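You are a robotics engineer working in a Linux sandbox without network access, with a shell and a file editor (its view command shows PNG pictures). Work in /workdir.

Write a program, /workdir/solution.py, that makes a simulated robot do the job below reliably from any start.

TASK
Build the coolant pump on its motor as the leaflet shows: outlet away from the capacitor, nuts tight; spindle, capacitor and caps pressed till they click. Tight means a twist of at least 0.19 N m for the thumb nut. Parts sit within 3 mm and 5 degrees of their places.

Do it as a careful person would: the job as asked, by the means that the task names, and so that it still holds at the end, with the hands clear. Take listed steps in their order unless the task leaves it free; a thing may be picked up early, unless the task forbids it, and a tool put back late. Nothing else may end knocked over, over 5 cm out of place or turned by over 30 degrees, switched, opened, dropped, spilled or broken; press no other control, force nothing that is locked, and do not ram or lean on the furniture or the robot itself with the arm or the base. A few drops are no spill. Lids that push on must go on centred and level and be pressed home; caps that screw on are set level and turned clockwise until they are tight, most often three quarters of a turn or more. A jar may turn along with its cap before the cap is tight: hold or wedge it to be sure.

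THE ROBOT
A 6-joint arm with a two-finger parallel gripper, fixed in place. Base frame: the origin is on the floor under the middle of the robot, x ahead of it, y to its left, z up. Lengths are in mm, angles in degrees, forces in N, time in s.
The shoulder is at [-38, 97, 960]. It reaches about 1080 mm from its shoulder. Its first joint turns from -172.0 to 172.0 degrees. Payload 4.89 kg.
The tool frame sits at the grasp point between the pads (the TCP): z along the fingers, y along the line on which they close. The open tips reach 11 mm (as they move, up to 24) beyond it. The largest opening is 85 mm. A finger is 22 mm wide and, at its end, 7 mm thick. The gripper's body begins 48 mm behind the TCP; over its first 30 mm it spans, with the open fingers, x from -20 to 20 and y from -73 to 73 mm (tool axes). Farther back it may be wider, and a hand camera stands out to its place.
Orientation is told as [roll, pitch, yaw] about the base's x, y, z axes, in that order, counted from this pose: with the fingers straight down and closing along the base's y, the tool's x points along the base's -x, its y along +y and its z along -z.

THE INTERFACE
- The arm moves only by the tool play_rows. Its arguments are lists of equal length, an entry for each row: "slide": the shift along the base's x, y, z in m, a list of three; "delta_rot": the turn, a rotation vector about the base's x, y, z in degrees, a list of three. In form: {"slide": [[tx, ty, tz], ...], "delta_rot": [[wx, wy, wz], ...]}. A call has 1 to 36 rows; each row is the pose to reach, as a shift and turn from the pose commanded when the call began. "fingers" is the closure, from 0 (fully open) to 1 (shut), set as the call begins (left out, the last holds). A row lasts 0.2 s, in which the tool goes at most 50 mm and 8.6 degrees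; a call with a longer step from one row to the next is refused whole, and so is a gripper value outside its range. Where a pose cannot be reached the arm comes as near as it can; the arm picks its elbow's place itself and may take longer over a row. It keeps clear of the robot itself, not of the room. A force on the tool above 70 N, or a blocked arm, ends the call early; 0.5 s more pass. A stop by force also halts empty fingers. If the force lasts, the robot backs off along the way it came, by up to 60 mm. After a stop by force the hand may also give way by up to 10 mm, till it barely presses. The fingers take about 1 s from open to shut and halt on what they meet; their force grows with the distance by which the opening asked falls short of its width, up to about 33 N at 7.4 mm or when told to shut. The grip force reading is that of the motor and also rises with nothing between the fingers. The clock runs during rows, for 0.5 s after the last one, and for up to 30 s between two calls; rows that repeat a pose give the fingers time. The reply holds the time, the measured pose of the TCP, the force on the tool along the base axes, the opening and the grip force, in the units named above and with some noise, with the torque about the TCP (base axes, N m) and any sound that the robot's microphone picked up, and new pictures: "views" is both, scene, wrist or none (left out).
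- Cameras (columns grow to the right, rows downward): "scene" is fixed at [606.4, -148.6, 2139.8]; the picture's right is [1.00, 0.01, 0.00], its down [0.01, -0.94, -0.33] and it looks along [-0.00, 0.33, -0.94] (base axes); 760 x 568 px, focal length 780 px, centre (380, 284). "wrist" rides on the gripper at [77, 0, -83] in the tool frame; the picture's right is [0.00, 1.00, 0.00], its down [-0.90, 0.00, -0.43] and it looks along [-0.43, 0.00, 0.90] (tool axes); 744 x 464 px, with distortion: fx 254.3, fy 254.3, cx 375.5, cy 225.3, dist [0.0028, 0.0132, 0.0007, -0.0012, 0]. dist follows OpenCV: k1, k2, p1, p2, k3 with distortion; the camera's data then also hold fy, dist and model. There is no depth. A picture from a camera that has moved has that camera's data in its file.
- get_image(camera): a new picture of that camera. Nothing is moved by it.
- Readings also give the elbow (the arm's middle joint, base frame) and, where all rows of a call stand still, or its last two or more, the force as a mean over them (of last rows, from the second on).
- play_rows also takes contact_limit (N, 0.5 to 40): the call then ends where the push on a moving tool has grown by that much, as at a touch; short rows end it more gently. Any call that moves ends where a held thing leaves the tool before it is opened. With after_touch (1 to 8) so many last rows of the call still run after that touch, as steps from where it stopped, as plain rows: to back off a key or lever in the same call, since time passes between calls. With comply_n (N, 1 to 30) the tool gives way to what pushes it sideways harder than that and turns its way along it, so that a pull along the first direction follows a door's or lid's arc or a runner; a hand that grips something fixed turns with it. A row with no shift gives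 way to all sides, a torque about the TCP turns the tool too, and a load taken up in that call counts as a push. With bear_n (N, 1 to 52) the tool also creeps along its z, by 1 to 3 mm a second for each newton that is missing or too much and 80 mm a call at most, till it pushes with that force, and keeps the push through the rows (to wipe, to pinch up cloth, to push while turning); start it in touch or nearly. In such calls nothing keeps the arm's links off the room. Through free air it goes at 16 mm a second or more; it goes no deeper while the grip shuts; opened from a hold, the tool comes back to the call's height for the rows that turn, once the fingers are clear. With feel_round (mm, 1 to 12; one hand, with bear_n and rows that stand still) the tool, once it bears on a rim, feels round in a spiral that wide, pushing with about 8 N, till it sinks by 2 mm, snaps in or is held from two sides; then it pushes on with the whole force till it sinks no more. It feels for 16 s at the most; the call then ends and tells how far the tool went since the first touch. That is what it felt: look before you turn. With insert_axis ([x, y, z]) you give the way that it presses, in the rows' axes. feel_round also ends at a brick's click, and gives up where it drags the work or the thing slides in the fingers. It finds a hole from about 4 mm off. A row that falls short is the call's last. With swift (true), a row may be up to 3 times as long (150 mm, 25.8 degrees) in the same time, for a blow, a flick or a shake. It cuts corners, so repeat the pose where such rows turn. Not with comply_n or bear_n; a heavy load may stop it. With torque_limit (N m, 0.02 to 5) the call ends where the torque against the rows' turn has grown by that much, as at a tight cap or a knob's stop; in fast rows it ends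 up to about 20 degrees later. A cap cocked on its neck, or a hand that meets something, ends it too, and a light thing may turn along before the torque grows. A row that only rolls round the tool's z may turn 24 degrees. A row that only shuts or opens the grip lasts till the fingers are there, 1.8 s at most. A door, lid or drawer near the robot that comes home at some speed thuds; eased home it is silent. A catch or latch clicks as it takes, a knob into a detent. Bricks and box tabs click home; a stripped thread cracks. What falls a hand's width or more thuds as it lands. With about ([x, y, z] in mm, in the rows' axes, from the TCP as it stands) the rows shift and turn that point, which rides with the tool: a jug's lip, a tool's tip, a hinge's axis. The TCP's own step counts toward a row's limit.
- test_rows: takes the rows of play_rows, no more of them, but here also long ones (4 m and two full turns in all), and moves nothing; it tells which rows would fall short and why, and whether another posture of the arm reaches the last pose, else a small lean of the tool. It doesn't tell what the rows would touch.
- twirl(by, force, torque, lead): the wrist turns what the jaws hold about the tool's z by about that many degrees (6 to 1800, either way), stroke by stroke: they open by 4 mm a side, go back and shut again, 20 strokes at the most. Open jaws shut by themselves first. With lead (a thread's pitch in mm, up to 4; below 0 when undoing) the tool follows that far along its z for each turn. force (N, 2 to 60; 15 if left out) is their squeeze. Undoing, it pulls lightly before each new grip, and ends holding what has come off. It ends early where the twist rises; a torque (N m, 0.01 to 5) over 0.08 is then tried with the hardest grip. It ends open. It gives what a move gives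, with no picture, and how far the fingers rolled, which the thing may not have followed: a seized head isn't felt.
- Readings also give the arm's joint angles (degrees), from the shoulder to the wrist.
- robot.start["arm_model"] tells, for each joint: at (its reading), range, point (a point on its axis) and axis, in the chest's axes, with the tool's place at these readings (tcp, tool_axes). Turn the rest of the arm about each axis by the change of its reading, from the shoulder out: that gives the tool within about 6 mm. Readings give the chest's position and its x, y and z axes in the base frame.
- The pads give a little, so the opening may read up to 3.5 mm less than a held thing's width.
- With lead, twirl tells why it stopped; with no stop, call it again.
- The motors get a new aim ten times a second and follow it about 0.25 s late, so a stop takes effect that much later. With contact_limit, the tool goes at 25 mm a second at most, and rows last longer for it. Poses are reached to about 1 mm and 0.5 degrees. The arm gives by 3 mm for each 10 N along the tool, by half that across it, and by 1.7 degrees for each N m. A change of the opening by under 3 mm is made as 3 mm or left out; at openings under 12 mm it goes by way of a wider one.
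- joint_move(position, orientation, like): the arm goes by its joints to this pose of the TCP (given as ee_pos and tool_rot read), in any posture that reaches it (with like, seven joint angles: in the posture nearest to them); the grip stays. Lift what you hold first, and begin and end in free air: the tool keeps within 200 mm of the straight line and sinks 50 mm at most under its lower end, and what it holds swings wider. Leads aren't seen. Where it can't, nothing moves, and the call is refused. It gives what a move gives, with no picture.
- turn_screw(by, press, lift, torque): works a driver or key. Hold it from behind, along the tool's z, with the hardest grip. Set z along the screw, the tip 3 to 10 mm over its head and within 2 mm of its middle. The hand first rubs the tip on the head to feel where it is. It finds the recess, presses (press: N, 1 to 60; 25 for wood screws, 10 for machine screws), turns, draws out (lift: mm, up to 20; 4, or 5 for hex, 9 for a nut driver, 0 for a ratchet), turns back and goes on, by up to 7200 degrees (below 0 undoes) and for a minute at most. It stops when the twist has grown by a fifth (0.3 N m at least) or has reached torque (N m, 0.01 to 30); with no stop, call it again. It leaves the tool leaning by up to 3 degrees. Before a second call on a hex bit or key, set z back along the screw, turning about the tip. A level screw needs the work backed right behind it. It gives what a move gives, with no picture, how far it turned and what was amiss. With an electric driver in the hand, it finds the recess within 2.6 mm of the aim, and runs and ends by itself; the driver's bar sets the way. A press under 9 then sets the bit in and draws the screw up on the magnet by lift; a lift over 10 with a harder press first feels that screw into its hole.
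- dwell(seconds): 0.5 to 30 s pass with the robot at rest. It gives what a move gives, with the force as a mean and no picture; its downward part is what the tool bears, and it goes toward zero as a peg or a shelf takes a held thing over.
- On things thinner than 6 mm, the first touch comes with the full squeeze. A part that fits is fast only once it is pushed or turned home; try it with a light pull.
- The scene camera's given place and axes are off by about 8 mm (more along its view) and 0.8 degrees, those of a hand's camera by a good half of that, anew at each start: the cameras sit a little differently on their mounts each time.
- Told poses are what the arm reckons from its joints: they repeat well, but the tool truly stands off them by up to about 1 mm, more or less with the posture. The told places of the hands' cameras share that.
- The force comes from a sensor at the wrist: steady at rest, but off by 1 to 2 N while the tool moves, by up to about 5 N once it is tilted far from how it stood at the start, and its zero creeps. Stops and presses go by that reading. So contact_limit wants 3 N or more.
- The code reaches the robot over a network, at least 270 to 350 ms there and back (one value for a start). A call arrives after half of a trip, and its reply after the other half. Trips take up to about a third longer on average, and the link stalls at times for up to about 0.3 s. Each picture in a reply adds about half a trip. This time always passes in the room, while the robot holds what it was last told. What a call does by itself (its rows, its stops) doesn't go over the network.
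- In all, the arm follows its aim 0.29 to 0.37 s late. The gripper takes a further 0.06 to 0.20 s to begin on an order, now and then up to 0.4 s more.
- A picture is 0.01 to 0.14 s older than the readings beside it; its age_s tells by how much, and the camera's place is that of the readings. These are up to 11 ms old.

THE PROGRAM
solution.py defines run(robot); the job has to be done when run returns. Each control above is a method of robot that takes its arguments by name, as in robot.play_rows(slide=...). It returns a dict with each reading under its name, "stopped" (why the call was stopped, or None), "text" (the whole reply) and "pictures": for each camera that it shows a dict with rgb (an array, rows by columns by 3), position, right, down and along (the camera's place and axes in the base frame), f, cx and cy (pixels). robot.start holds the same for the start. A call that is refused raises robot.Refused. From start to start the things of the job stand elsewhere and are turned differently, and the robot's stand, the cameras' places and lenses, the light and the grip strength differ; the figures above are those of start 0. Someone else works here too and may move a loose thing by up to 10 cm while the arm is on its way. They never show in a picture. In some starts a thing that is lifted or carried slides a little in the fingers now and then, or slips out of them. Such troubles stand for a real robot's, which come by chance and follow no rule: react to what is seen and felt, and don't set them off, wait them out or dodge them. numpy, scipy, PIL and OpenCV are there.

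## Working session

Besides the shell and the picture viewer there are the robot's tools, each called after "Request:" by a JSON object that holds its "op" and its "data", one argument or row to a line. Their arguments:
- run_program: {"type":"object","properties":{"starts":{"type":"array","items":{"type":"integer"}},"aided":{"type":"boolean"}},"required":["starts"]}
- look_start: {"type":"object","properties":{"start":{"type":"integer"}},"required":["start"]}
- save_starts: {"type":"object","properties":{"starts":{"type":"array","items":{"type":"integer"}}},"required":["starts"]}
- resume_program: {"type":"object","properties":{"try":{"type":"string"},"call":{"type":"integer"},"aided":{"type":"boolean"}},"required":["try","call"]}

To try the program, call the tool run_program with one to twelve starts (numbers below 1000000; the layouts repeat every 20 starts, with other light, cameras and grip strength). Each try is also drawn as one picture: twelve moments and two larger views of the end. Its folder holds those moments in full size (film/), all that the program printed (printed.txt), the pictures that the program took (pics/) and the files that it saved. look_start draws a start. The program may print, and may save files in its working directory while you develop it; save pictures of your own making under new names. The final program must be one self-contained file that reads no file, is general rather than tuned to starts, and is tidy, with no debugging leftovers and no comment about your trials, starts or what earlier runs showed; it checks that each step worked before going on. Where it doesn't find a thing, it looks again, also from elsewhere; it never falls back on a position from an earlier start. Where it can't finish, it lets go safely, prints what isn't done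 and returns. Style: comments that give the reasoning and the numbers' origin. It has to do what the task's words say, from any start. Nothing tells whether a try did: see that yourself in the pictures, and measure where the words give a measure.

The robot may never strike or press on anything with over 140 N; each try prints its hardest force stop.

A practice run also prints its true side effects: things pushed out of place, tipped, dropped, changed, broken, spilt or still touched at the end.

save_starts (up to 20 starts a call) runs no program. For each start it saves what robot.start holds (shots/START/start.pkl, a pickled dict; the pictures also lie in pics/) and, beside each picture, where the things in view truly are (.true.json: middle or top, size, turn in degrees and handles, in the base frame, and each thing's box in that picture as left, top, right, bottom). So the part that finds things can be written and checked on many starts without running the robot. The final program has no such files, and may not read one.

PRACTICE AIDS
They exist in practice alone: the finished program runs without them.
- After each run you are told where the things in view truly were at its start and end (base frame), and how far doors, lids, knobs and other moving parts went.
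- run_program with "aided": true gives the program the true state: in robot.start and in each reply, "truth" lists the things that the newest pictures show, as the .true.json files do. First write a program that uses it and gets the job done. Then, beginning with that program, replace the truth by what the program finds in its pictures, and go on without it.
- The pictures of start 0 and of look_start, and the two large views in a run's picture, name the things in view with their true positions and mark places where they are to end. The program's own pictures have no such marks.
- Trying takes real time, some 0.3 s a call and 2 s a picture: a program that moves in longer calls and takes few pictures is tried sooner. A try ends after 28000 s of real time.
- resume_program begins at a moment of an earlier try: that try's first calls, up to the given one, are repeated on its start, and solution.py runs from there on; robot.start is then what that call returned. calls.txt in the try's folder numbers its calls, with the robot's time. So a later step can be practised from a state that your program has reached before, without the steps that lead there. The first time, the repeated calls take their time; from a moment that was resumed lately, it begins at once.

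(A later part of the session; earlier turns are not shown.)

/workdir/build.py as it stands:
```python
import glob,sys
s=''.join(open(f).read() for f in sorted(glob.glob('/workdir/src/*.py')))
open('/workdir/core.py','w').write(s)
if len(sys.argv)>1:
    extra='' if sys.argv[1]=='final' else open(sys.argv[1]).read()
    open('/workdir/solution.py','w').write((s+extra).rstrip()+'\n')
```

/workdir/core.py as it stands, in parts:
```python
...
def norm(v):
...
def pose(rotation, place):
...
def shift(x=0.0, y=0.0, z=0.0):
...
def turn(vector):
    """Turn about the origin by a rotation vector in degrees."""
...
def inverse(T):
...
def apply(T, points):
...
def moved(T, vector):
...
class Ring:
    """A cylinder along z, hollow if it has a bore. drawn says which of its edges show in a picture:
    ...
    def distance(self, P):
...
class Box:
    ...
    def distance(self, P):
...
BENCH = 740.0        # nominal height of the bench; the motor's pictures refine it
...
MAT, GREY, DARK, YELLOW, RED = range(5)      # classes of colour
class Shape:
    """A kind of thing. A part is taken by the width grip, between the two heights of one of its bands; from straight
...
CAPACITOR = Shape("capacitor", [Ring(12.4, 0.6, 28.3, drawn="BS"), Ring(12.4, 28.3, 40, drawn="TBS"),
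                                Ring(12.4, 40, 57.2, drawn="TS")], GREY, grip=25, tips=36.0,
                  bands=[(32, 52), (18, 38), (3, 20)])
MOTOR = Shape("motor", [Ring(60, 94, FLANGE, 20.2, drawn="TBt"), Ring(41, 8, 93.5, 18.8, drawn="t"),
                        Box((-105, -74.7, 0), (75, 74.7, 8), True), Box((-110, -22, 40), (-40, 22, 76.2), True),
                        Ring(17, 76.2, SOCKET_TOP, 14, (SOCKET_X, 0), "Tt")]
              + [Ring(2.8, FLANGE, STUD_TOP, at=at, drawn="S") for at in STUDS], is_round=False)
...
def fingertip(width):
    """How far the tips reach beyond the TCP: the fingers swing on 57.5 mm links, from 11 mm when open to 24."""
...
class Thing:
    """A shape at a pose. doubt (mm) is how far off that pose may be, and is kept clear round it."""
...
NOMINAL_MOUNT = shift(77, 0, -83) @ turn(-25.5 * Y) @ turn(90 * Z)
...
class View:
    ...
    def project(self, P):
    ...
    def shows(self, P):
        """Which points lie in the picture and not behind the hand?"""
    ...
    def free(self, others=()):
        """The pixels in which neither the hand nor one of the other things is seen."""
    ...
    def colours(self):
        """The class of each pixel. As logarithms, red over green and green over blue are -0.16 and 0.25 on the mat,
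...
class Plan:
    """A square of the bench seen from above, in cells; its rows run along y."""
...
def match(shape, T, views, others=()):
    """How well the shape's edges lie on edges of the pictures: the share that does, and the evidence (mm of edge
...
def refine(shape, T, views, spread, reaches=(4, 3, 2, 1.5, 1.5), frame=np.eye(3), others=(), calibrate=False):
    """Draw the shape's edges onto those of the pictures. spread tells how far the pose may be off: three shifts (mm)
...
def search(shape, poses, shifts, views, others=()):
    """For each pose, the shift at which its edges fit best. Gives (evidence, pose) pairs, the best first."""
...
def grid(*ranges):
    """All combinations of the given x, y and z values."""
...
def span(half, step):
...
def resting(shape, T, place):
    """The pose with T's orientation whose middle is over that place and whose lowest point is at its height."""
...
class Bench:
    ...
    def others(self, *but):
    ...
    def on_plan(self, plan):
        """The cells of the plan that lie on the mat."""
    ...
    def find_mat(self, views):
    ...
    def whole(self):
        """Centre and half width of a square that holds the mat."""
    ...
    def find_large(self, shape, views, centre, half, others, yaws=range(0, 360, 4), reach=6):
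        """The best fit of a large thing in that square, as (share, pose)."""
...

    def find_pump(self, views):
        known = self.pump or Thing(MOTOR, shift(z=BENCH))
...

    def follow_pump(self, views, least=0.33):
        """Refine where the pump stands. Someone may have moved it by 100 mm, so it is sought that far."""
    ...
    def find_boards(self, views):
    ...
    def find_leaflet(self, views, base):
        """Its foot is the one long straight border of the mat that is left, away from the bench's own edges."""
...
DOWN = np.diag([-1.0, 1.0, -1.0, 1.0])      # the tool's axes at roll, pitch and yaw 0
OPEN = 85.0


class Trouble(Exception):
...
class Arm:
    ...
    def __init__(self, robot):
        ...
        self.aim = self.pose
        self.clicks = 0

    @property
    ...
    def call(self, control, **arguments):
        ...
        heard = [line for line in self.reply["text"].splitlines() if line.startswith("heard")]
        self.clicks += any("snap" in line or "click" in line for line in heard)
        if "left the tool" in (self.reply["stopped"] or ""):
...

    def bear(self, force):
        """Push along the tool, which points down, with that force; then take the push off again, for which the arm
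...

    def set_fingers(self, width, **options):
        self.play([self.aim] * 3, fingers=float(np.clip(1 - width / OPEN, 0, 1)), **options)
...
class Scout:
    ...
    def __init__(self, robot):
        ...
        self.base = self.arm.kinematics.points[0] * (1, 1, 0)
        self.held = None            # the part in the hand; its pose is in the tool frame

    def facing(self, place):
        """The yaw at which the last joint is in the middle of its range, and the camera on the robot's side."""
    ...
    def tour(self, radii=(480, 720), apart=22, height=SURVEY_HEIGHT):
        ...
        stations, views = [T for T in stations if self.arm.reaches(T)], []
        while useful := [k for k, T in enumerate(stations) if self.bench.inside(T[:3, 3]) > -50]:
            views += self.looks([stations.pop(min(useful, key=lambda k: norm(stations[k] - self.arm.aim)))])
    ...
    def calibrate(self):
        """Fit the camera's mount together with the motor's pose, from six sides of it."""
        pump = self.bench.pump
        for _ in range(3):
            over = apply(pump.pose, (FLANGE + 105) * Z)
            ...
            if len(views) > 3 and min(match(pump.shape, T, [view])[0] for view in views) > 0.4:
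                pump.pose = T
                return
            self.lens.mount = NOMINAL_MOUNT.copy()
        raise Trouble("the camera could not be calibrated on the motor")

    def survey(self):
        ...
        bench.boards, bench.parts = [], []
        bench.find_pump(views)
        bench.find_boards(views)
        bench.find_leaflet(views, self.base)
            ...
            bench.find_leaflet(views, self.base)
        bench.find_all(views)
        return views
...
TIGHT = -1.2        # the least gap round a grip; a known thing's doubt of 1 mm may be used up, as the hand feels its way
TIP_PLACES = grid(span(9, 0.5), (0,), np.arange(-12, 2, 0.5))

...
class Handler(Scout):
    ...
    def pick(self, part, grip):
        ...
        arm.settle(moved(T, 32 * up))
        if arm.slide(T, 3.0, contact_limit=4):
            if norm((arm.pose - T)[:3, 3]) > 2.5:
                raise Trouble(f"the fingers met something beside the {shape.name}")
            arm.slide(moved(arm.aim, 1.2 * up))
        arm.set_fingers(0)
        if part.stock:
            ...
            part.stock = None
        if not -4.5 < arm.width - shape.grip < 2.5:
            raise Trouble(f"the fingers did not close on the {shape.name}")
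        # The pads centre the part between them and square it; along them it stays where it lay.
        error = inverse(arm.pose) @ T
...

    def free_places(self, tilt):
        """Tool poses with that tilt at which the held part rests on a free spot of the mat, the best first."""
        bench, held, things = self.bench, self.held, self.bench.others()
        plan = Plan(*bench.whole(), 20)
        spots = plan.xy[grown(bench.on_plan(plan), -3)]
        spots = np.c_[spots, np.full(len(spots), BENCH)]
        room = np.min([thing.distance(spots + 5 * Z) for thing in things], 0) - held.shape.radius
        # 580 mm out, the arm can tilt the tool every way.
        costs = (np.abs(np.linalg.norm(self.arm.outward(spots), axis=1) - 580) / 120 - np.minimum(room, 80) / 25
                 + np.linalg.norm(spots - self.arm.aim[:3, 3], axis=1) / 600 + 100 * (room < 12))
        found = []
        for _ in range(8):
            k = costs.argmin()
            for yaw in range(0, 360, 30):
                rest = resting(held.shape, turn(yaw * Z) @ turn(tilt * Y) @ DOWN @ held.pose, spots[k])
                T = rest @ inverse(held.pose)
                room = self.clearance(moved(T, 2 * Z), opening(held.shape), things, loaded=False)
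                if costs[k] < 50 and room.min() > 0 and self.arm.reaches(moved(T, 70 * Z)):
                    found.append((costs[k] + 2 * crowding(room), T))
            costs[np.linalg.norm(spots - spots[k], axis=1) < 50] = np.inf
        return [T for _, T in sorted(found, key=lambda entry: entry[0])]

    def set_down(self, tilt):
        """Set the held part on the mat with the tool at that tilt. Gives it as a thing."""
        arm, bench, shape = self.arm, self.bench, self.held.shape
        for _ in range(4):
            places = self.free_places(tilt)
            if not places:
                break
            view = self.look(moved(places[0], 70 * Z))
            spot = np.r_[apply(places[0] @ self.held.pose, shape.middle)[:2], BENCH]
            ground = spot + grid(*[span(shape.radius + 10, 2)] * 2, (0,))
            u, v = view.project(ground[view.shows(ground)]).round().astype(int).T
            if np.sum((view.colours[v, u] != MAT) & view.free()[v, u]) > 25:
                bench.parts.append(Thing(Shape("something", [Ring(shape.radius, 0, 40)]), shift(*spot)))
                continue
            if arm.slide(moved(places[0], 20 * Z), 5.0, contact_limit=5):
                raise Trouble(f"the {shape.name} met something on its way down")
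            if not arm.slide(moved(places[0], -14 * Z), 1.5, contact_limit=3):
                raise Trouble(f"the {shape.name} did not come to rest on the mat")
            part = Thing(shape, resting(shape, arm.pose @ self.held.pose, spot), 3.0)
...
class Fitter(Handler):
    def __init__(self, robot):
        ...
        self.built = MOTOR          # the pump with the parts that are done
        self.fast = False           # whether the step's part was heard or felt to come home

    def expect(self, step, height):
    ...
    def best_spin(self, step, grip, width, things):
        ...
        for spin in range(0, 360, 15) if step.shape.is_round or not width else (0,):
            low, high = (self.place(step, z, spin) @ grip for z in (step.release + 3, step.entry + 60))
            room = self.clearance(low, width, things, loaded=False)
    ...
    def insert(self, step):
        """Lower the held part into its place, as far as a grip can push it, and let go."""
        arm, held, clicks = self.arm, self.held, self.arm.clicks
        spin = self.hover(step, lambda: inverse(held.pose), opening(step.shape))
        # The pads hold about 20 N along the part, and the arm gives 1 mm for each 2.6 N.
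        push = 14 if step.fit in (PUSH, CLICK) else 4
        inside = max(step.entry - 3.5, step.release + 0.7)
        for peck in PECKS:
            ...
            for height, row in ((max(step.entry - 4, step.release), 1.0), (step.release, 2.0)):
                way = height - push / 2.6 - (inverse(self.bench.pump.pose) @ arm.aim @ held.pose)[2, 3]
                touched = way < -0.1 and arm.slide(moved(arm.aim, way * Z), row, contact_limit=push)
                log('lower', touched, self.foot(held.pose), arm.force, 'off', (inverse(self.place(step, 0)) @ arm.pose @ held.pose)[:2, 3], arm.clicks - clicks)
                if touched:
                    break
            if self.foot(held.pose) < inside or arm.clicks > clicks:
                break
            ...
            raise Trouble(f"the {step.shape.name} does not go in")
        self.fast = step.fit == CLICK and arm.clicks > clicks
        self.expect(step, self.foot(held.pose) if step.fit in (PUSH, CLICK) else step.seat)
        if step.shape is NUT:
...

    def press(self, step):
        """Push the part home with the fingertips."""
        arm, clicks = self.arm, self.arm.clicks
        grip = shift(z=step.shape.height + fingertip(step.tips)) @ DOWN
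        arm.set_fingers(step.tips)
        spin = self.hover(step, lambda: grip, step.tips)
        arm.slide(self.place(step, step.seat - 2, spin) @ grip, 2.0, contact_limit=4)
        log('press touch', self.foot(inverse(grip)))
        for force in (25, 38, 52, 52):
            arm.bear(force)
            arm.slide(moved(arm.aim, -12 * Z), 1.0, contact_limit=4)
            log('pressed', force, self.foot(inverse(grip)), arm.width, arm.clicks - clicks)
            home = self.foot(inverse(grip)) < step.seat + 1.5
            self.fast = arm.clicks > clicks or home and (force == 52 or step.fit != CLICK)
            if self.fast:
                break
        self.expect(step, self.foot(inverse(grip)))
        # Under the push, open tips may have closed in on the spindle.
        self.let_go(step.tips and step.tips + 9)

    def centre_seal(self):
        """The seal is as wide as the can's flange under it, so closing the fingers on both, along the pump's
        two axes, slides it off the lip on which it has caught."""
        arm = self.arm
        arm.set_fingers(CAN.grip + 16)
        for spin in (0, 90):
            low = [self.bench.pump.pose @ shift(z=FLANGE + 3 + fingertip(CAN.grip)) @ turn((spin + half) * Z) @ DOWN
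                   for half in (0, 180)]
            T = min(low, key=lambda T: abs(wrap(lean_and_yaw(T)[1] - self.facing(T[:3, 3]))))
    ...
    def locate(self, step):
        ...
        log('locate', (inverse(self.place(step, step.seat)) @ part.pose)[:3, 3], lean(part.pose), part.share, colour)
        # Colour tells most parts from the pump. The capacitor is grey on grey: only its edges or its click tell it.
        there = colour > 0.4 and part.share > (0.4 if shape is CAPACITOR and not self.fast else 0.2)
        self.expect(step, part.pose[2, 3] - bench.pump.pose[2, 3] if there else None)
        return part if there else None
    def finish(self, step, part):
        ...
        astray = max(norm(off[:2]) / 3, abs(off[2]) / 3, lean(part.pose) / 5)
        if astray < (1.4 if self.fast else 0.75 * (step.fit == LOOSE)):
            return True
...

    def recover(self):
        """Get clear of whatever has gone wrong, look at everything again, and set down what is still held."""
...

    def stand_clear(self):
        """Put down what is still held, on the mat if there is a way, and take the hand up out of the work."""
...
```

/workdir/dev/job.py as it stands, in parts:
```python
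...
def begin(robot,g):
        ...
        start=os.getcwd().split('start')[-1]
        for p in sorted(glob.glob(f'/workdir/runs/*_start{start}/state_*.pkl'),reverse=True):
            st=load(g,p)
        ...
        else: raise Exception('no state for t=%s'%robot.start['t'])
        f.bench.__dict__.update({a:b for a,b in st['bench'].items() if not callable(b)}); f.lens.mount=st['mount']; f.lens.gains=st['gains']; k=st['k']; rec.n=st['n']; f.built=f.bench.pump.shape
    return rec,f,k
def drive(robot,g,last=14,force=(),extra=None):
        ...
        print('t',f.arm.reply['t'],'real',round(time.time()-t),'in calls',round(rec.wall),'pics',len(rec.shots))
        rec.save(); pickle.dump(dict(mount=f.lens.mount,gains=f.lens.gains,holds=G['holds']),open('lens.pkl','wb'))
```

```bash
cd /workdir; cat > /tmp/e1.py <<'E'
import sys; sys.path.insert(0,'/workdir')
from dev.ed import *
B,A,S,H,J=('src/%s.py'%n for n in ('e_bench','f_arm','g_scout','h_handler','i_job'))
cut(B,"    def find_pump(self, views):","    def follow_pump",'''    def find_pump(self, views, calibrate):
        """Look for it all over the mat. With calibrate, a first fit of the camera's mount is made on it."""
        known = self.pump or Thing(MOTOR, shift(z=BENCH))
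        _, T = self.find_large(known.shape, views, *self.whole(), [])
        T[2, 3] = known.pose[2, 3]
        near = sorted(views, key=lambda view: norm(view.eye - T[:3, 3]))[:5]
        for _ in range(2 * calibrate):
            T = refine(known.shape, T, near, (8, 8, 0, 0, 0, 3), (8, 6, 4, 3, 2, 1.5, 1.5), calibrate=True)
        if match(known.shape, T, near)[0] < 0.25:
            raise Trouble("the motor is not seen")
        self.pump = Thing(known.shape, T, 1.0)

''')
sub(S,"""        self.held = None            # the part in the hand; its pose is in the tool frame
""","""        self.held = None            # the part in the hand; its pose is in the tool frame
        self.calibrated = False
""")
sub(S,"""        pump = self.bench.pump
        for _ in range(3):""","""        pump, mount = self.bench.pump, self.lens.mount
        for _ in range(3):""")
sub(S,"""                pump.pose = T
                return
            self.lens.mount = NOMINAL_MOUNT.copy()
""","""                pump.pose, self.calibrated = T, True
                return
            self.lens.mount = mount
""")
cut(S,"        bench.find_pump(views)\n","        bench.find_all(views)",'''        bench.find_pump(views, not self.calibrated)
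        bench.find_boards(views)
        bench.find_leaflet(views, self.base)
        if not self.calibrated:
            self.calibrate()
            bench.find_mat(views)
            bench.find_boards(views)
            bench.find_leaflet(views, self.base)
''')
sub(S,"""        while useful := [k for k, T in enumerate(stations) if self.bench.inside(T[:3, 3]) > -50]:""",
"""        margin = 50 if self.held else -50       # a part is not carried out over the floor
        while useful := [k for k, T in enumerate(stations) if self.bench.inside(T[:3, 3]) > margin]:""")
cut(A,"    def bear(self","    def set_fingers","")
sub(A,'''OPEN = 85.0
''','''OPEN = 85.0
STIFFNESS = 2.6     # N for each mm that the arm gives along the tool
''')
# picks
sub(H,'''        if arm.slide(T, 3.0, contact_limit=4):
            if norm((arm.pose - T)[:3, 3]) > 2.5:
                raise Trouble(f"the fingers met something beside the {shape.name}")
            arm.slide(moved(arm.aim, 1.2 * up))
''','''        # A thin ring that is not on its post is only held if the fingertips stand on whatever it lies on.
        sink = 3.5 if shape.height < 6 and not part.stock else 0.0
        if arm.slide(moved(T, -sink * up), 2.0 if sink else 3.0, contact_limit=4):
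            if (arm.pose - T)[:3, 3] @ up > 2.5:
                raise Trouble(f"the fingers met something beside the {shape.name}")
            arm.slide(moved(arm.aim, (SINK if sink else 1.2) * up))
''')
sub(H,'''        if not -4.5 < arm.width - shape.grip < 2.5:
            raise Trouble(f"the fingers did not close''','''        if not -4.5 < arm.width - shape.grip < 2.5:
            self.let_go(width)
            raise Trouble(f"the fingers did not close''')
sub(H,"TIP_PLACES =","SINK = -0.5\nTIP_PLACES =")
cut(H,"    def free_places(self, tilt):",None,'''    def free_places(self, tilt):
        """Tool poses with that tilt at which the held part rests on a free spot of the mat, the best first."""
        bench, held, things = self.bench, self.held, self.bench.others()
        plan = Plan(*bench.whole(), 15)
        inside = ndimage.distance_transform_edt(np.pad(bench.on_plan(plan), 1))[1:-1, 1:-1] * plan.cell
        spots, inside = plan.xy[inside > 60], inside[inside > 60]
        spots = np.c_[spots, np.full(len(spots), BENCH)]
        room = np.min([thing.distance(spots + 5 * Z) for thing in things], 0) - held.shape.radius
        # 580 mm out, the arm can tilt the tool every way. A part that is dropped near the edge rolls off the bench.
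        costs = (np.abs(np.linalg.norm(self.arm.outward(spots), axis=1) - 580) / 120 - np.minimum(room, 70) / 25
                 + np.linalg.norm(spots - self.arm.aim[:3, 3], axis=1) / 250 + np.maximum(170 - inside, 0) / 30
                 + 100 * (room < 12))
        found = []
        while costs.min() < min((cost for cost, _ in found), default=50):
            k = costs.argmin()
            for yaw in range(0, 360, 30):
                T = turn(yaw * Z) @ turn(tilt * Y) @ DOWN
                T = resting(held.shape, T @ held.pose, spots[k]) @ inverse(held.pose)
                # The fingertips may reach a little under a thin part; then it is they that come to rest.
                room = self.clearance(moved(T, 4 * Z), opening(held.shape), things, loaded=False)
                if room.min() > 0 and self.arm.reaches(moved(T, 70 * Z)):
                    found.append((costs[k] + 2 * crowding(room[1:]), T))
            costs[np.linalg.norm(spots - spots[k], axis=1) < 35] = np.inf
        return [T for _, T in sorted(found, key=lambda entry: entry[0])]

    def set_down(self, tilt):
        """Set the held part on the mat with the tool at that tilt. Gives it as a thing."""
        arm, bench, shape = self.arm, self.bench, self.held.shape
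        for _ in range(4):
            T = next(iter(self.free_places(tilt)), None)
            if T is None:
                break
            spot = np.r_[apply(T @ self.held.pose, shape.middle)[:2], BENCH]
            # Until the spot has proved free and within reach it counts as taken, so that a new try goes elsewhere.
            taken = Thing(Shape("something", [Ring(shape.radius, 0, 2)]), shift(*spot))
            bench.parts.append(taken)
            view = self.look(moved(T, 70 * Z))
            ground = grid(*[span(shape.radius + 8, 2)] * 2, (0,))
            ground = spot + ground[np.linalg.norm(ground, axis=1) < shape.radius + 8]
            u, v = view.project(ground[view.shows(ground)]).round().astype(int).T
            if np.sum((view.colours[v, u] != MAT) & view.free()[v, u]) > 25:
                continue
            if arm.slide(moved(T, 20 * Z), 5.0, contact_limit=5):
                raise Trouble(f"the {shape.name} met something on its way down")
            if not arm.slide(moved(T, -14 * Z), 1.5, contact_limit=3):
                raise Trouble(f"the {shape.name} did not come to rest on the mat")
            part = Thing(shape, resting(shape, arm.pose @ self.held.pose, spot), 3.0)
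            arm.slide(moved(arm.aim, 0.5 * Z))
            self.let_go(opening(shape))
            bench.parts[bench.parts.index(taken)] = part
            return part
        raise Trouble(f"there is no room to set the {shape.name} down")


''')
sub(J,"for z in (step.release + 3, step.entry + 60))","for z in (step.release + 3, self.ceiling - BENCH + 45))")
sub(J,'''        self.fast = False           # whether the step's part was heard or felt to come home
''','''        self.offered = False        # whether the step's part may be in its place on the pump
        self.fast = False           # whether it was felt to come home
''')
sub(J,'''        arm, held, clicks = self.arm, self.held, self.arm.clicks
        spin = self.hover(step, lambda: inverse(held.pose), opening(step.shape))
        # The pads hold about 20 N along the part, and the arm gives 1 mm for each 2.6 N.
        push = 14 if step.fit in (PUSH, CLICK) else 4
''','''        arm, held = self.arm, self.held
        self.offered, arm.clicked = True, False
        spin = self.hover(step, lambda: inverse(held.pose), opening(step.shape))
        push = 14 if step.fit in (PUSH, CLICK) else 4       # the pads hold about 20 N along the part
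''')
sub(J,"push / 2.6","push / STIFFNESS")
sub(J,"[:2, 3], arm.clicks - clicks)\n                if touched","[:2, 3], arm.clicked)\n                if touched")
sub(J,"< inside or arm.clicks > clicks:","< inside or arm.clicked:")
sub(J,"        self.fast = step.fit == CLICK and arm.clicks > clicks\n","")
cut(J,"    def press(self, step):","    def centre_seal",'''    def press(self, step):
        """Push the part home with the fingertips, harder each time. Push fits take up to 45 N."""
        arm = self.arm
        grip = shift(z=step.shape.height + fingertip(step.tips)) @ DOWN
        arm.set_fingers(step.tips)
        spin = self.hover(step, lambda: grip, step.tips)

        def lower(depth, row, limit):
            return arm.slide(self.place(step, step.seat - depth, spin) @ grip, row, contact_limit=limit)

        self.offered = lower(6, 2.0, 4)         # if the tips meet nothing, the part is not there
        log('press touch', self.offered, self.foot(inverse(grip)))
        # A stop comes 0.3 s late, which adds 4 N for each mm of a row.
        for force, row in ((22, 1.0), (34, 1.5), (40, 3.0), (40, 3.0)) if self.offered else ():
            hit = lower((force + 4 * row) / STIFFNESS, row, force)
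            log('push', hit, force, self.foot(inverse(grip)), arm.force, arm.width, arm.clicked)
            arm.slide(moved(arm.pose, 2 * Z), 5.0)
            lower(6, 1.0, 4)
            log('pressed', self.foot(inverse(grip)))
            # A part that clicks lies only 1 mm higher before it does; without the sound, only the full force tells.
            self.fast = self.foot(inverse(grip)) < step.seat + 2 and (step.fit != CLICK or force == 40)
            if self.fast or step.fit == CLICK and arm.clicked:
                break
        self.expect(step, self.foot(inverse(grip)) if self.offered else None)
        # Under the push, open tips may have closed in on the spindle.
        self.let_go(step.tips and step.tips + 9)

''')
sub(J,'''        # Colour tells most parts from the pump. The capacitor is grey on grey: only its edges or its click tell it.
        there = colour > 0.4 and part.share > (0.4 if shape is CAPACITOR and not self.fast else 0.2)
''','''        # Colour tells most parts from the pump. Those that are grey like it have to be felt as well, in any case.
        there = colour > 0.4 and part.share > 0.2
''')
sub(J,'''        if astray < (1.4 if self.fast else''','''        if astray < (1.4 if self.fast or step.fit == CLICK and self.arm.clicked else''')
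cut(J,"    def recover(self):","    def stand_clear",'''    def recover(self, again):
        """Get clear of whatever has gone wrong, set down what is still held, and look at everything anew.
        If that has failed once, the looking comes first."""
        if not self.gripping:
            self.held = None
            self.arm.set_fingers(self.arm.width + 4)
        self.retreat()
        if self.held:
            if again:
                self.survey()
            self.set_down(self.grasp_tilt)
        self.survey()

    def do(self, step):
        """Fit one part, and see that it is in its place."""
        self.fast = self.offered = False
        troubles, lost = 0, int(self.bench.pump is None)
        for _ in range(40):
            try:
                if lost:
                    self.recover(lost > 1)
                    lost = 0
                elif self.held:
                    self.insert(step)
                elif self.offered and (part := self.locate(step)):
                    if self.finish(step, part):
                        self.expect(step, step.seat)
                        self.built = self.bench.pump.shape
                        self.bench.wanted.remove(step.shape)
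                        return
                else:
                    self.fast = self.offered = False
                    self.fetch(step)
            except (Trouble, ValueError) as trouble:        # a ValueError: pictures that left nothing to fit
                print(f"{step.shape.name}: {trouble}")
                log('TROUBLE', repr(trouble))
                troubles, lost = troubles + 1, lost + 1
                if troubles > 9:
                    break
        raise Trouble(f"the {step.shape.name} could not be fitted")

''')
sub(A,"        self.clicks = 0\n","        self.clicked = False        # set when a click is heard\n")
sub(A,"self.clicks += any(","self.clicked |= any(")
E
python3 /tmp/e1.py; python3 build.py; python3 -c "import core"; grep -n "clicks" src/*.py dev/job.py
```

```text
src/i_job.py:179:            # A part that clicks lies only 1 mm higher before it does; without the sound, only the full force tells.
```

```bash
cd /workdir; sed -i 's/\[Ring(shape.radius, 0, 2)\]), shift(\*spot))/[Ring(shape.radius, 0, 40)]), shift(*spot))/' src/h_handler.py
cat > dev/d_flat.py <<'E'


import sys; sys.path.insert(0,'/workdir')
from dev.job import *
def run(robot):
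    global SINK
    g=globals(); rec,f,k=begin(robot,g); instrument(g,f); f.calibrated=True
    try:
        for step,sinks in ((STEPS[4],(-0.5,0,-1.0,-0.5,0.4,-0.5)),(STEPS[5],(0,-0.5,0,-1.0,-0.5,0.4,-0.5))):
            part=None
            for SINK in sinks:
                try:
                    part=f.find(step.shape,part); cost,grip=f.direct_grip(step,part)
                    log('SINK',SINK,'cost',cost)
                    sf=f.arm.set_fingers
                    def s2(w,**k):
                        sf(w,**k); log('  fingers',w,f.arm.width,'tip z',f.arm.pose[2,3]-fingertip(f.arm.width),f.arm.force)
                    f.arm.set_fingers=s2
                    try: f.pick(part,grip)
                    finally: f.arm.set_fingers=sf
                    f.check_hold(f.look(moved(f.arm.aim,(60,60,120))))
                    part=f.set_down(0)
                except Trouble as e:
                    log('TROUBLE',repr(e))
                    if not f.gripping: f.held=None; f.arm.set_fingers(25)
                    f.retreat()
                    if f.held: part=f.set_down(0)
    except Exception: log(traceback.format_exc()[-900:])
    finally:
        rec.save(); pickle.dump(dict(mount=f.lens.mount,gains=f.lens.gains,holds=G['holds']),open('lens.pkl','wb'))
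E
python3 - <<'E'
import sys; sys.path.insert(0,'/workdir')
from dev.ed import *
sub('dev/job.py',"rec.n=st['n']; f.built=f.bench.pump.shape","rec.n=st['n']; f.built=f.bench.pump.shape; f.calibrated=True")
E
python3 build.py dev/d_flat.py
```

```text
(no output)
```

Request:
{"op": "resume_program", "data": {
  "try": "027_start43",
  "call": 186,
  "aided": true
}}

```text
start 43: the program ran to its end; ended at 1794 s after 251 calls; force stops 0; side effects: none; picture: runs/028_start43/film.png
truly, at the start (base frame, mm): pump motor middle [485.0, 357.0, 816.0], turned 50.0 degrees; magnet can middle [216.0, 535.0, 760.0], turned 147.0 degrees; thrust washer middle [324.0, 593.0, 761.0], turned -35.0 degrees; magnet impeller middle [616.0, 566.0, 758.0], turned 103.0 degrees; thrust washer middle [275.0, 627.0, 761.0], turned -35.0 degrees; casing seal middle [317.0, 763.0, 762.0], turned -35.0 degrees; pump casing middle [762.0, 368.0, 787.0], turned -139.0 degrees; ceramic spindle middle [359.0, 641.0, 782.0], turned -35.0 degrees; thumb nut middle [860.0, 345.0, 752.0], turned -137.0 degrees; thumb nut middle [400.0, 457.0, 747.0], turned 166.0 degrees; thumb nut middle [618.0, 173.0, 747.0], turned -3.0 degrees; thumb nut middle [850.0, 225.0, 751.0], turned -125.0 degrees; port cap middle [565.0, 202.0, 748.0], turned -136.0 degrees; port cap middle [614.0, 480.0, 748.0], turned 150.0 degrees; motor capacitor middle [188.0, 662.0, 762.0], turned -172.0 degrees; parts board middle [318.0, 688.0, 761.0], turned -35.0 degrees
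truly, at the end (base frame, mm): pump motor middle [485.0, 357.0, 816.0], turned 50.0 degrees; magnet can middle [496.0, 371.0, 834.0], turned 126.0 degrees; thrust washer middle [427.0, 483.0, 741.0], turned -90.0 degrees; magnet impeller middle [497.0, 371.0, 848.0], turned 138.0 degrees; casing seal middle [540.0, 575.0, 742.0], turned 49.0 degrees; pump casing middle [762.0, 368.0, 787.0], turned -139.0 degrees; ceramic spindle middle [496.0, 371.0, 846.0], turned -161.0 degrees; thumb nut middle [860.0, 345.0, 752.0], turned -137.0 degrees; thumb nut middle [400.0, 457.0, 747.0], turned 166.0 degrees; thumb nut middle [618.0, 173.0, 747.0], turned -3.0 degrees; thumb nut middle [850.0, 225.0, 751.0], turned -125.0 degrees; port cap middle [565.0, 202.0, 748.0], turned -136.0 degrees; port cap middle [614.0, 480.0, 748.0], turned 150.0 degrees; parts board middle [318.0, 688.0, 761.0], turned -35.0 degrees; leaflet middle [799.0, 651.0, 873.0], turned -33.0 degrees; parts board middle [740.0, 284.0, 748.0], turned -47.0 degrees
```

```bash
cd /workdir; cut -c1-170 runs/028_start43/log.txt
```

```text
[190 838] inspect thrust washer -> thrust washer at [179.6 543.9 741.8] err [ 0.6 -0.1  0.8] lean 0/0 sh 0.71 ev 107
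[190 838] SINK -0.50 cost 1.30
[191 842]   fingers 25.40 24.90 tip z 763.62 [-2.2 -0.   0.5]
[196 855]   fingers 0 18.10 tip z 740.21 [-2.7 -0.6  3.7]
[197 859] hold d [-0.5 -0.1  0. ] 0 sh 0.56 0.01 w 18.10 at [180.2 544.  785.5] err [0.2 0.  0.5] lean 0/0
[197 859] picked tilt 0.00 slant 0.00 width 18.10
[198 862] hold d [-0.4 -0.1  0.1] 0 sh 0.55 0.04 w 18.10 at [240.2 603.7 906. ] err [ 0.2 -0.3 -0. ] lean 0/0
[205 886] set down tilt 0 at [435.  544.  741.6] err [  0.    0.  -69.4] lean 0/0
[209 909] inspect thrust washer -> thrust washer at [435.7 544.3 741.7] err [0.7 0.3 0.7] lean 0/0 sh 0.74 ev 116
[209 909] SINK 0 cost 1.31
[210 914]   fingers 25.40 25.60 tip z 763.07 [-1.9  0.2  0.5]
[216 929]   fingers 0 18.10 tip z 739.91 [-1.3 -0.6  1.5]
[217 932] hold d [ 0.  -0.1  0.1] 0 sh 0.53 0.03 w 18.10 at [436.2 544.3 786.2] err [0.2 0.3 0.2] lean 0/0
[217 932] picked tilt 0.00 slant 0.00 width 18.10
[218 936] hold d [ 0.1 -0.2  0.1] 0 sh 0.57 0.02 w 18.10 at [496.  604.2 906. ] err [ 1.  -0.8  0. ] lean 0/0
[225 960] set down tilt 0 at [435.  544.  741.6] err [  0.   -1.  -69.4] lean 0/0
[229 982] inspect thrust washer -> thrust washer at [435.1 544.5 741.7] err [ 0.1 -0.5  0.7] lean 0/0 sh 0.72 ev 111
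[229 982] SINK -1.00 cost 1.34
[230 987]   fingers 25.40 25.60 tip z 763.37 [-1.4  0.   0.6]
[235 1000]   fingers 0 18.10 tip z 740.21 [-1.3 -0.9  4. ]
[236 1004] hold d [-0.2 -0.1  0.1] 0 sh 0.55 0.01 w 18.10 at [435.7 544.7 784.7] err [ 0.7  0.7 -0.3] lean 0/0
[236 1004] picked tilt 0.00 slant 0.00 width 18.10
[237 1007] hold d [-0.2 -0.2  0.1] 0 sh 0.58 0.02 w 18.10 at [495.8 604.9 905.2] err [ 0.8 -0.1  0.2] lean 0/0
[244 1031] set down tilt 0 at [435.  544.  741.5] err [  0.   -1.  -69.5] lean 0/0
[248 1054] inspect thrust washer -> thrust washer at [435.4 544.9 741.9] err [ 0.4 -0.1  0.9] lean 0/0 sh 0.71 ev 106
[248 1054] SINK -0.50 cost 1.28
[249 1060]   fingers 25.40 25.60 tip z 762.67 [-1.6 -0.3  0.3]
[254 1073]   fingers 0 17.70 tip z 740.10 [-1.1 -1.   3. ]
[255 1076] hold d [-0.3 -0.1  0.1] 0 sh 0.55 -0.01 w 17.70 at [435.5 544.1 785.9] err [ 0.5  0.1 -0.1] lean 0/0
[255 1076] picked tilt 0.00 slant 0.00 width 17.70
[256 1079] hold d [-0.3 -0.1  0.1] 0 sh 0.57 0.00 w 17.70 at [495.9 604.5 905.8] err [ 0.9 -0.5  0.8] lean 0/0
[257 1084] TROUBLE Trouble('the part slipped out of the fingers')
[269 1129] survey [('seal', 317, 763), ('someth', 448, 1038), ('casing', 775, 378), ('capaci', 1148, 344), ('someth', 1098, 411), ('port c', 615, 479), ('port c', 565, 20
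[273 1184] inspect thrust washer -> thrust washer at [435.5 544.8 741.7] err [ 0.5 -0.2  0.7] lean 0/0 sh 0.74 ev 117
[273 1184] SINK 0.40 cost 1.31
[274 1190]   fingers 25.40 24.90 tip z 763.32 [-1.5 -0.4 -0.1]
[279 1203]   fingers 0 17.70 tip z 740.20 [-1.5 -0.5  0.9]
[280 1206] hold d [-0.3 -0.1  0.1] 0 sh 0.55 0.02 w 17.70 at [435.3 544.8 786.2] err [ 0.3 -0.2  0.2] lean 0/0
[280 1206] picked tilt 0.00 slant 0.00 width 17.70
[281 1209] hold d [-0.2 -0.1  0.1] 0 sh 0.59 0.04 w 17.70 at [495.2 604.9 906.9] err [ 0.2 -0.1 -0.1] lean 0/0
[288 1233] set down tilt 0 at [435.  544.  741.5] err [  1.    0.  -70.5] lean 0/0
[292 1256] inspect thrust washer -> thrust washer at [434.8 544.6 742.1] err [ 0.8 -0.4  1.1] lean 0/0 sh 0.74 ev 116
[292 1256] SINK -0.50 cost 1.26
[293 1262]   fingers 25.40 25.60 tip z 762.97 [-1.4 -0.3  0.5]
[298 1275]   fingers 0 18.10 tip z 740.21 [-1.7 -0.5  2.6]
[299 1278] hold d [ 0.  -0.1  0.1] 0 sh 0.54 0.03 w 18.10 at [434.3 544.7 786. ] err [ 0.3 -0.3  1. ] lean 0/0
[299 1278] picked tilt 0.00 slant 0.00 width 18.10
[300 1281] hold d [ 0.  -0.2  0.1] 0 sh 0.59 -0.00 w 18.10 at [494.1 604.3 906.1] err [0.1 0.3 0.1] lean 0/0
[301 1285] TROUBLE Trouble('the part slipped out of the fingers')
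[306 1307] inspect seal -> seal at [317.  763.4 761.1] err [ 0.   0.4 -0.9] lean 0/0 sh 0.82 ev 407
[306 1307] SINK 0 cost 5.16
[307 1310]   fingers 13.00 12.70 tip z 801.51 [-1.4 -0.2  0.5]
[312 1332]   fingers 0 5.50 tip z 758.37 [-1.6 -0.4  0.4]
[313 1335] hold d [ 0.7 -0.  -0.1] 0 sh 0.85 0.01 w 5.50 at [317.2 763.8 805.9] err [ 0.2 -0.2 -1.1] lean 0/1
[313 1335] picked tilt -0.00 slant 0.00 width 5.50
[313 1335] TROUBLE NoWay('there is no clear way for the arm')
[322 1366] set down tilt 0 at [540.  574.  740.2] err [  1.   -1.  -69.8] lean 0/1
[326 1388] inspect seal -> seal at [539.3 574.2 741.3] err [ 0.3  0.2 -0.7] lean 0/0 sh 0.81 ev 398
[326 1388] SINK -0.50 cost 1.53
[327 1393]   fingers 13.00 12.70 tip z 781.21 [-1.3 -0.4  0.3]
[332 1407]   fingers 0 5.50 tip z 739.97 [-0.7 -1.5  3.2]
[333 1410] hold d [0.2 0.3 0.2] 0 sh 0.83 -0.04 w 5.50 at [539.  574.2 785.7] err [ 0.   0.2 -0.3] lean 0/0
[333 1410] picked tilt -0.00 slant 0.00 width 5.50
[334 1413] hold d [0.2 0.3 0.2] 0 sh 0.86 -0.04 w 5.50 at [598.6 634.1 905.8] err [ 0.6 -0.9 -0.2] lean 0/0
[341 1437] set down tilt 0 at [540.  574.  740.2] err [  0.   -1.  -69.8] lean 0/0
[345 1459] inspect seal -> seal at [540.2 574.3 741.6] err [ 0.2 -0.7 -0.4] lean 0/0 sh 0.77 ev 353
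[345 1459] SINK 0 cost 1.47
[346 1464]   fingers 13.00 12.70 tip z 781.01 [-1.5 -0.6 -0. ]
[351 1478]   fingers 0 5.50 tip z 740.17 [-1.5 -1.2  0.5]
[352 1481] hold d [-0.6  0.3  0.1] 0 sh 0.83 -0.01 w 5.50 at [540.3 574.9 786.6] err [ 0.3 -0.1 -0.4] lean 0/0
[352 1481] picked tilt 0.00 slant 0.00 width 5.50
[353 1484] hold d [-0.6  0.3  0.1] 0 sh 0.87 -0.02 w 5.50 at [599.9 634.7 906.2] err [-0.1 -0.3 -0.8] lean 0/0
[360 1508] set down tilt 0 at [540.  574.  740.2] err [  0.   -1.  -70.8] lean 0/0
[364 1530] inspect seal -> seal at [540.1 574.5 741.4] err [ 0.1 -0.5 -0.6] lean 0/0 sh 0.81 ev 396
[364 1530] SINK -1.00 cost 1.49
[365 1535]   fingers 13.00 12.70 tip z 780.91 [-1.2 -0.6  0.2]
[370 1549]   fingers 0 5.50 tip z 739.97 [-1.5 -0.8  2.8]
[371 1552] hold d [-0.3  0.1  0.1] 0 sh 0.82 -0.00 w 5.50 at [540.1 574.4 785.2] err [ 0.1 -0.6 -0.8] lean 0/0
[371 1552] picked tilt 0.00 slant 0.00 width 5.50
[372 1555] hold d [-0.3  0.1  0.1] 0 sh 0.84 0.01 w 5.50 at [599.9 634.5 905.2] err [-0.1 -0.5 -0.8] lean 0/0
[379 1580] set down tilt 0 at [540. 574. 740.] err [  0.   0. -71.] lean 0/0
[383 1601] inspect seal -> seal at [540.5 574.7 741.2] err [ 0.5 -0.3 -0.8] lean 0/0 sh 0.81 ev 391
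[383 1601] SINK -0.50 cost 1.54
[384 1606]   fingers 13.00 12.70 tip z 780.61 [-1.6 -0.6  0.3]
[389 1620]   fingers 0 5.50 tip z 739.97 [-1.9 -0.6  3. ]
[390 1623] hold d [0.1 0.2 0.1] 0 sh 0.84 -0.00 w 5.50 at [540.  574.5 785.9] err [ 0.  -0.5 -1.1] lean 0/0
[390 1623] picked tilt 0.00 slant 0.00 width 5.50
[391 1626] hold d [0.1 0.2 0.1] 0 sh 0.86 -0.02 w 5.50 at [599.7 634.5 905. ] err [ 0.7 -0.5 -1. ] lean 0/0
[398 1650] set down tilt 0 at [540. 574. 740.] err [  0.  -1. -70.] lean 0/1
[402 1672] inspect seal -> seal at [540.4 574.7 741.2] err [ 0.4 -0.3 -0.8] lean 0/0 sh 0.82 ev 402
[402 1672] SINK 0.40 cost 1.53
[403 1677]   fingers 13.00 12.70 tip z 780.71 [-1.4 -0.4  0.2]
[408 1690]   fingers 0 5.50 tip z 740.07 [-1.8 -0.6  0.3]
[409 1694] hold d [-0.4  0.3  0.2] 0 sh 0.83 -0.01 w 5.50 at [539.6 575.2 786.6] err [ 0.6  0.2 -0.4] lean 0/0
[409 1694] picked tilt -0.00 slant 0.00 width 5.50
[410 1697] hold d [-0.4  0.3  0.2] 0 sh 0.84 -0.02 w 5.50 at [599.9 634.9 906.3] err [-0.1 -0.1 -0.7] lean 0/0
[417 1721] set down tilt 0 at [540.  574.  740.1] err [  0.   -1.  -69.9] lean 0/0
[421 1743] inspect seal -> seal at [540.3 574.6 741.4] err [ 0.3 -0.4 -0.6] lean 0/0 sh 0.78 ev 366
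[421 1743] SINK -0.50 cost 1.50
[422 1748]   fingers 13.00 12.70 tip z 780.71 [-1.6 -0.6  0.2]
[428 1763]   fingers 0 5.50 tip z 740.07 [-2.7 -0.2  3.2]
[429 1766] hold d [-0.9  0.2  0.1] 0 sh 0.83 0.01 w 5.50 at [540.8 575.4 785.7] err [ 0.8 -0.6 -0.3] lean 0/0
[429 1766] picked tilt 0.00 slant 0.00 width 5.50
[430 1770] hold d [-0.9  0.2  0.1] 0 sh 0.85 0.00 w 5.50 at [600.5 635.3 905.8] err [ 0.5 -0.7 -0.2] lean 0/0
[437 1794] set down tilt 0 at [540. 574. 740.] err [ -1.  -1. -70.] lean 0/0
```

```bash
cd /workdir; cat runs/028_start43/replies.txt; sed -n '255,259p;299,303p' runs/028_start43/calls.txt; ls runs/028_start43; cat runs/028_start43/printed.txt | tail -5
```

```text
[257] play_rows ee_pos: [436.1, 544.4, 923.9] | gripper_width: 0.0 | heard: thud | stopped in row 16: the held thing left the tool; the commanded pose is now the measured one
[301] play_rows ee_pos: [438.2, 548.0, 939.2] | gripper_width: 0.0 | heard: thud | stopped in row 12: the held thing left the tool; the commanded pose is now the measured one
255 1075.9 s play_rows
256 1078.9 s play_rows
257 1083.5 s play_rows
258 1085.8 s play_rows
259 1087.9 s play_rows
299 1277.9 s play_rows
300 1280.9 s play_rows
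301 1284.6 s play_rows
302 1286.7 s play_rows
303 1291.3 s play_rows
calls.txt
film
film.png
lens.pkl
log.txt
pics
printed.txt
replies.txt
shots.pkl
solution.py
```

```bash
cd /workdir; python3 - <<'E'
import glob,re,collections
D=collections.defaultdict(list)
for f in sorted(glob.glob('runs/027_*/log.txt')):
    k=0
    for l in open(f):
        if '== state' in l: k=int(l.split('state')[1].split()[0])
        if '] locate' in l:
            m=re.search(r'locate \[(.*)\] (\S+) (\S+) (\S+)',l); o=[float(x) for x in m[1].split()]
            D[k].append(f"{m[3]}/{m[4]}/{(o[0]**2+o[1]**2)**.5:.1f}/{o[2]:.0f}/{float(m[2]):.0f}")
for k in D: print(k,' '.join(D[k]))
E
cat dev/close_test.py | head -60
```

```text
0 0.54/0.94/1.0/-1/1 0.50/0.97/0.5/-1/1 0.53/0.94/0.7/-1/1 0.54/0.93/0.8/-1/1 0.49/0.93/0.8/0/1 0.57/0.95/0.3/-0/1 0.57/0.95/0.4/-0/1 0.51/0.95/0.6/-0/1 0.56/0.94/0.6/-0/1 0.52/0.96/0.4/-1/1
1 0.76/0.64/0.5/0/0 0.60/0.85/0.5/0/0 0.24/0.05/3.8/-0/2 0.76/0.73/0.3/-0/0 0.78/0.76/0.4/-0/0 0.73/0.77/0.4/0/1 0.27/0.02/4.1/2/3 0.82/0.68/0.2/-0/0 0.77/0.68/0.2/0/0 0.68/0.91/0.1/0/1 0.70/0.94/0.2/1/0 0.69/0.91/0.2/1/0
2 0.35/0.73/0.3/2/1 0.34/0.79/0.4/3/1 0.72/0.00/0.3/-4/0 0.43/0.75/0.2/0/1 0.39/0.75/0.4/1/0 0.38/0.77/0.7/3/0 0.53/0.77/0.2/1/0 0.39/0.77/0.1/0/0 0.34/0.71/0.2/-0/0 0.41/0.75/0.4/1/1 0.41/0.75/0.4/0/0
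3 0.78/1.00/0.9/-0/1 0.78/1.00/1.1/-0/1 0.73/1.00/0.4/0/1 0.73/1.00/1.0/0/2 0.71/0.99/0.5/34/0 0.77/1.00/0.8/0/1 0.79/1.00/1.1/0/1 0.79/0.99/1.0/0/1 0.68/1.00/0.2/32/0 0.73/1.00/0.6/0/1 0.81/1.00/0.7/-0/1 0.82/1.00/0.9/0/1 0.82/0.99/0.4/-0/1 0.83/1.00/0.7/-0/1 0.75/1.00/0.6/-0/1 0.74/1.00/0.7/0/1 0.80/1.00/0.8/1/2 0.79/1.00/0.4/1/1 0.76/1.00/0.3/0/0 0.79/1.00/0.5/0/1
4 0.71/0.98/0.4/-0/1 0.59/0.96/0.1/0/1 0.70/0.88/0.3/0/1 0.62/0.94/0.2/0/1 0.45/0.00/0.4/2/1 0.71/0.94/0.4/1/1 0.71/0.98/0.0/1/1 0.63/0.90/0.4/0/1 0.72/0.96/0.5/1/1 0.66/0.92/0.7/0/1
5 0.67/1.00/0.1/0/1 0.65/0.98/0.3/-1/1 0.81/0.96/0.4/-1/2 0.61/1.00/0.3/1/2 0.69/0.98/1.3/2/1 0.71/0.98/0.7/-1/1 0.59/0.00/0.2/-3/1 0.49/0.09/0.4/-2/1 0.63/0.98/0.1/1/2
6 0.63/0.92/0.3/-1/0 0.64/0.92/0.4/-1/0 0.58/0.86/0.6/-1/1 0.61/0.73/0.1/-1/0 0.67/0.94/0.1/-1/0 0.66/0.91/0.3/-1/0 0.61/0.88/0.0/-1/0 0.60/0.82/0.3/-1/0 0.69/0.93/0.1/-0/0 0.68/0.93/0.4/-1/0 0.60/0.84/0.2/-1/0 0.64/0.70/0.1/-1/1 0.67/0.82/0.2/-1/0 0.63/0.86/0.4/-0/0
7 0.71/0.96/0.5/-0/1 0.69/0.98/0.3/0/1 0.76/0.95/0.5/0/1 0.71/0.98/0.4/0/1 0.81/0.96/0.4/0/1 0.66/0.96/0.1/-0/0 0.69/0.96/1.1/0/1
8 0.74/0.97/0.2/-0/0 0.65/0.97/0.4/-0/2 0.75/0.96/0.3/0/0 0.71/0.98/0.2/0/1 0.78/0.97/0.4/0/1 0.68/0.97/0.5/-1/1 0.69/0.97/0.3/-0/1
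9 0.75/0.95/0.4/-0/2 0.64/0.97/0.6/-0/2 0.24/0.00/3.2/-0/1 0.26/0.00/3.3/-0/1 0.75/0.93/0.3/-0/1 0.72/0.96/0.2/0/0 0.74/0.96/0.3/0/1 0.66/0.97/0.1/0/1 0.69/0.95/0.6/-0/1
10 0.75/0.97/0.4/0/1 0.66/0.98/0.4/0/2 0.72/0.97/0.4/0/1 0.71/0.98/0.2/0/1 0.74/0.96/0.4/1/1 0.65/0.96/0.3/-1/1 0.72/0.98/0.4/1/1
11 0.81/1.00/0.5/1/1 0.84/1.00/0.3/-0/1 0.74/1.00/0.2/1/1 0.75/1.00/0.1/-0/1 0.17/0.00/2.5/15/0 0.79/1.00/0.3/2/1 0.78/1.00/0.1/-0/0 0.85/1.00/0.9/1/1 0.87/1.00/0.7/-0/1 0.77/1.00/0.5/1/0 0.79/1.00/0.3/-0/0 0.84/1.00/0.4/2/1 0.81/1.00/0.6/-0/1
12 0.79/1.00/0.5/1/1 0.78/1.00/0.4/1/1 0.75/1.00/0.3/1/1 0.73/1.00/0.1/-0/1 0.78/1.00/0.4/1/0 0.72/1.00/0.2/0/1 0.74/1.00/0.2/1/1 0.82/1.00/0.4/-0/0 0.72/1.00/0.9/0/0 0.74/1.00/0.4/-0/0 0.74/1.00/0.1/2/1 0.78/1.00/0.3/-0/1
13 0.74/0.96/0.1/3/1 0.76/0.97/0.4/-1/0 0.60/0.92/0.4/1/1 0.32/1.00/1.8/-0/3 0.40/1.00/2.0/3/2 0.41/1.00/2.1/2/1 0.76/0.99/0.1/4/0 0.71/0.97/0.4/0/0 0.71/1.00/1.4/1/1 0.67/0.92/0.6/-0/1
from dev.survey_test import *
import multiprocessing as mp
def groups(S,lens):
    G={}
    for t,_,r in S:
        if t!='survey': G.setdefault((t[1],tuple(t[2])),[]).append(r)
    return [(k,[View(r,lens) for r in v]) for k,v in G.items()]
def f(n):
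    cv2.setNumThreads(1)
    S,lens,V,b,th=load(n); out=[]; ims=[]
    for (name,c),W in groups(S,lens):
        sh=NAMES[[k for k,v in NAMES.items() if v.name==name][0]]; t=[t for t in th if tuple(t['centre'])==c][0]; t0=time.time()
        xy=np.array(c[:2])+(2,-2)-(17.5*level(t['yaw'])[:2] if sh is CASING else 0)
        if sh in (WASHER,SEAL,SPINDLE):
            add_stock(b); p=min(b.parts,key=lambda p:norm(p.middle-c)); p0=p.middle; ok=b.confirm_stock(p,W); out.append(f'{name:13} {n:2} tilt   0 lean   0.0 STOCK {ok} moved {p.middle-p0} col {own_colour(sh,p.pose,W,()):.2f}'); b.parts=[]
        else: p=b.identify([NUT,CAP] if sh in (NUT,CAP) else [sh],xy,W,b.others(),half=8)
        if p is None: out.append(f'{n} {name} {c} tilt {t["tilt"]} NONE'); ims.append(crop(W[-1],c,sh.radius*1.3,160,label=f'{n} none')); continue
        cl=np.concatenate([v.colours[grown(v.outline(sh.solids,p.pose),-1)&v.free([b.pump])] for v in W])
        out.append(f"{name:13} {n:2} tilt {t['tilt']:3} lean {lean(p.pose):5.1f} {'' if p.shape is sh else 'WRONG '+p.shape.name} d={mid(p)-c} low {apply(p.pose,sh.hull)[:,2].min():.1f} sh {p.share:.2f} ev {p.evidence:.0f} col {(np.bincount(cl,minlength=5)*100//len(cl))} {time.time()-t0:.1f}s")
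        ims.append(crop(W[0],p.middle,sh.radius*1.3,160,[(p.shape.solids,p.pose)],label=f'{n} {t["tilt"]}'))
    return out,ims
if __name__=='__main__':
    O=[];I=[]
    with mp.Pool(2) as P:
        for o,i in P.imap(f,[int(a) for a in sys.argv[1:]] or ALL): O+=o; I+=i
    k=sorted(range(len(O)),key=lambda i:O[i]); open('v/close.txt','w').write('\n'.join(O[i] for i in k));
    print('\n'.join(O[i] for i in k if 'NONE' in O[i] or 'WRONG' in O[i] or O[i].startswith(('casing','seal','spindle','thrust')) or abs(float(O[i][21:25])-float(O[i][31:37]))>1.9))
```

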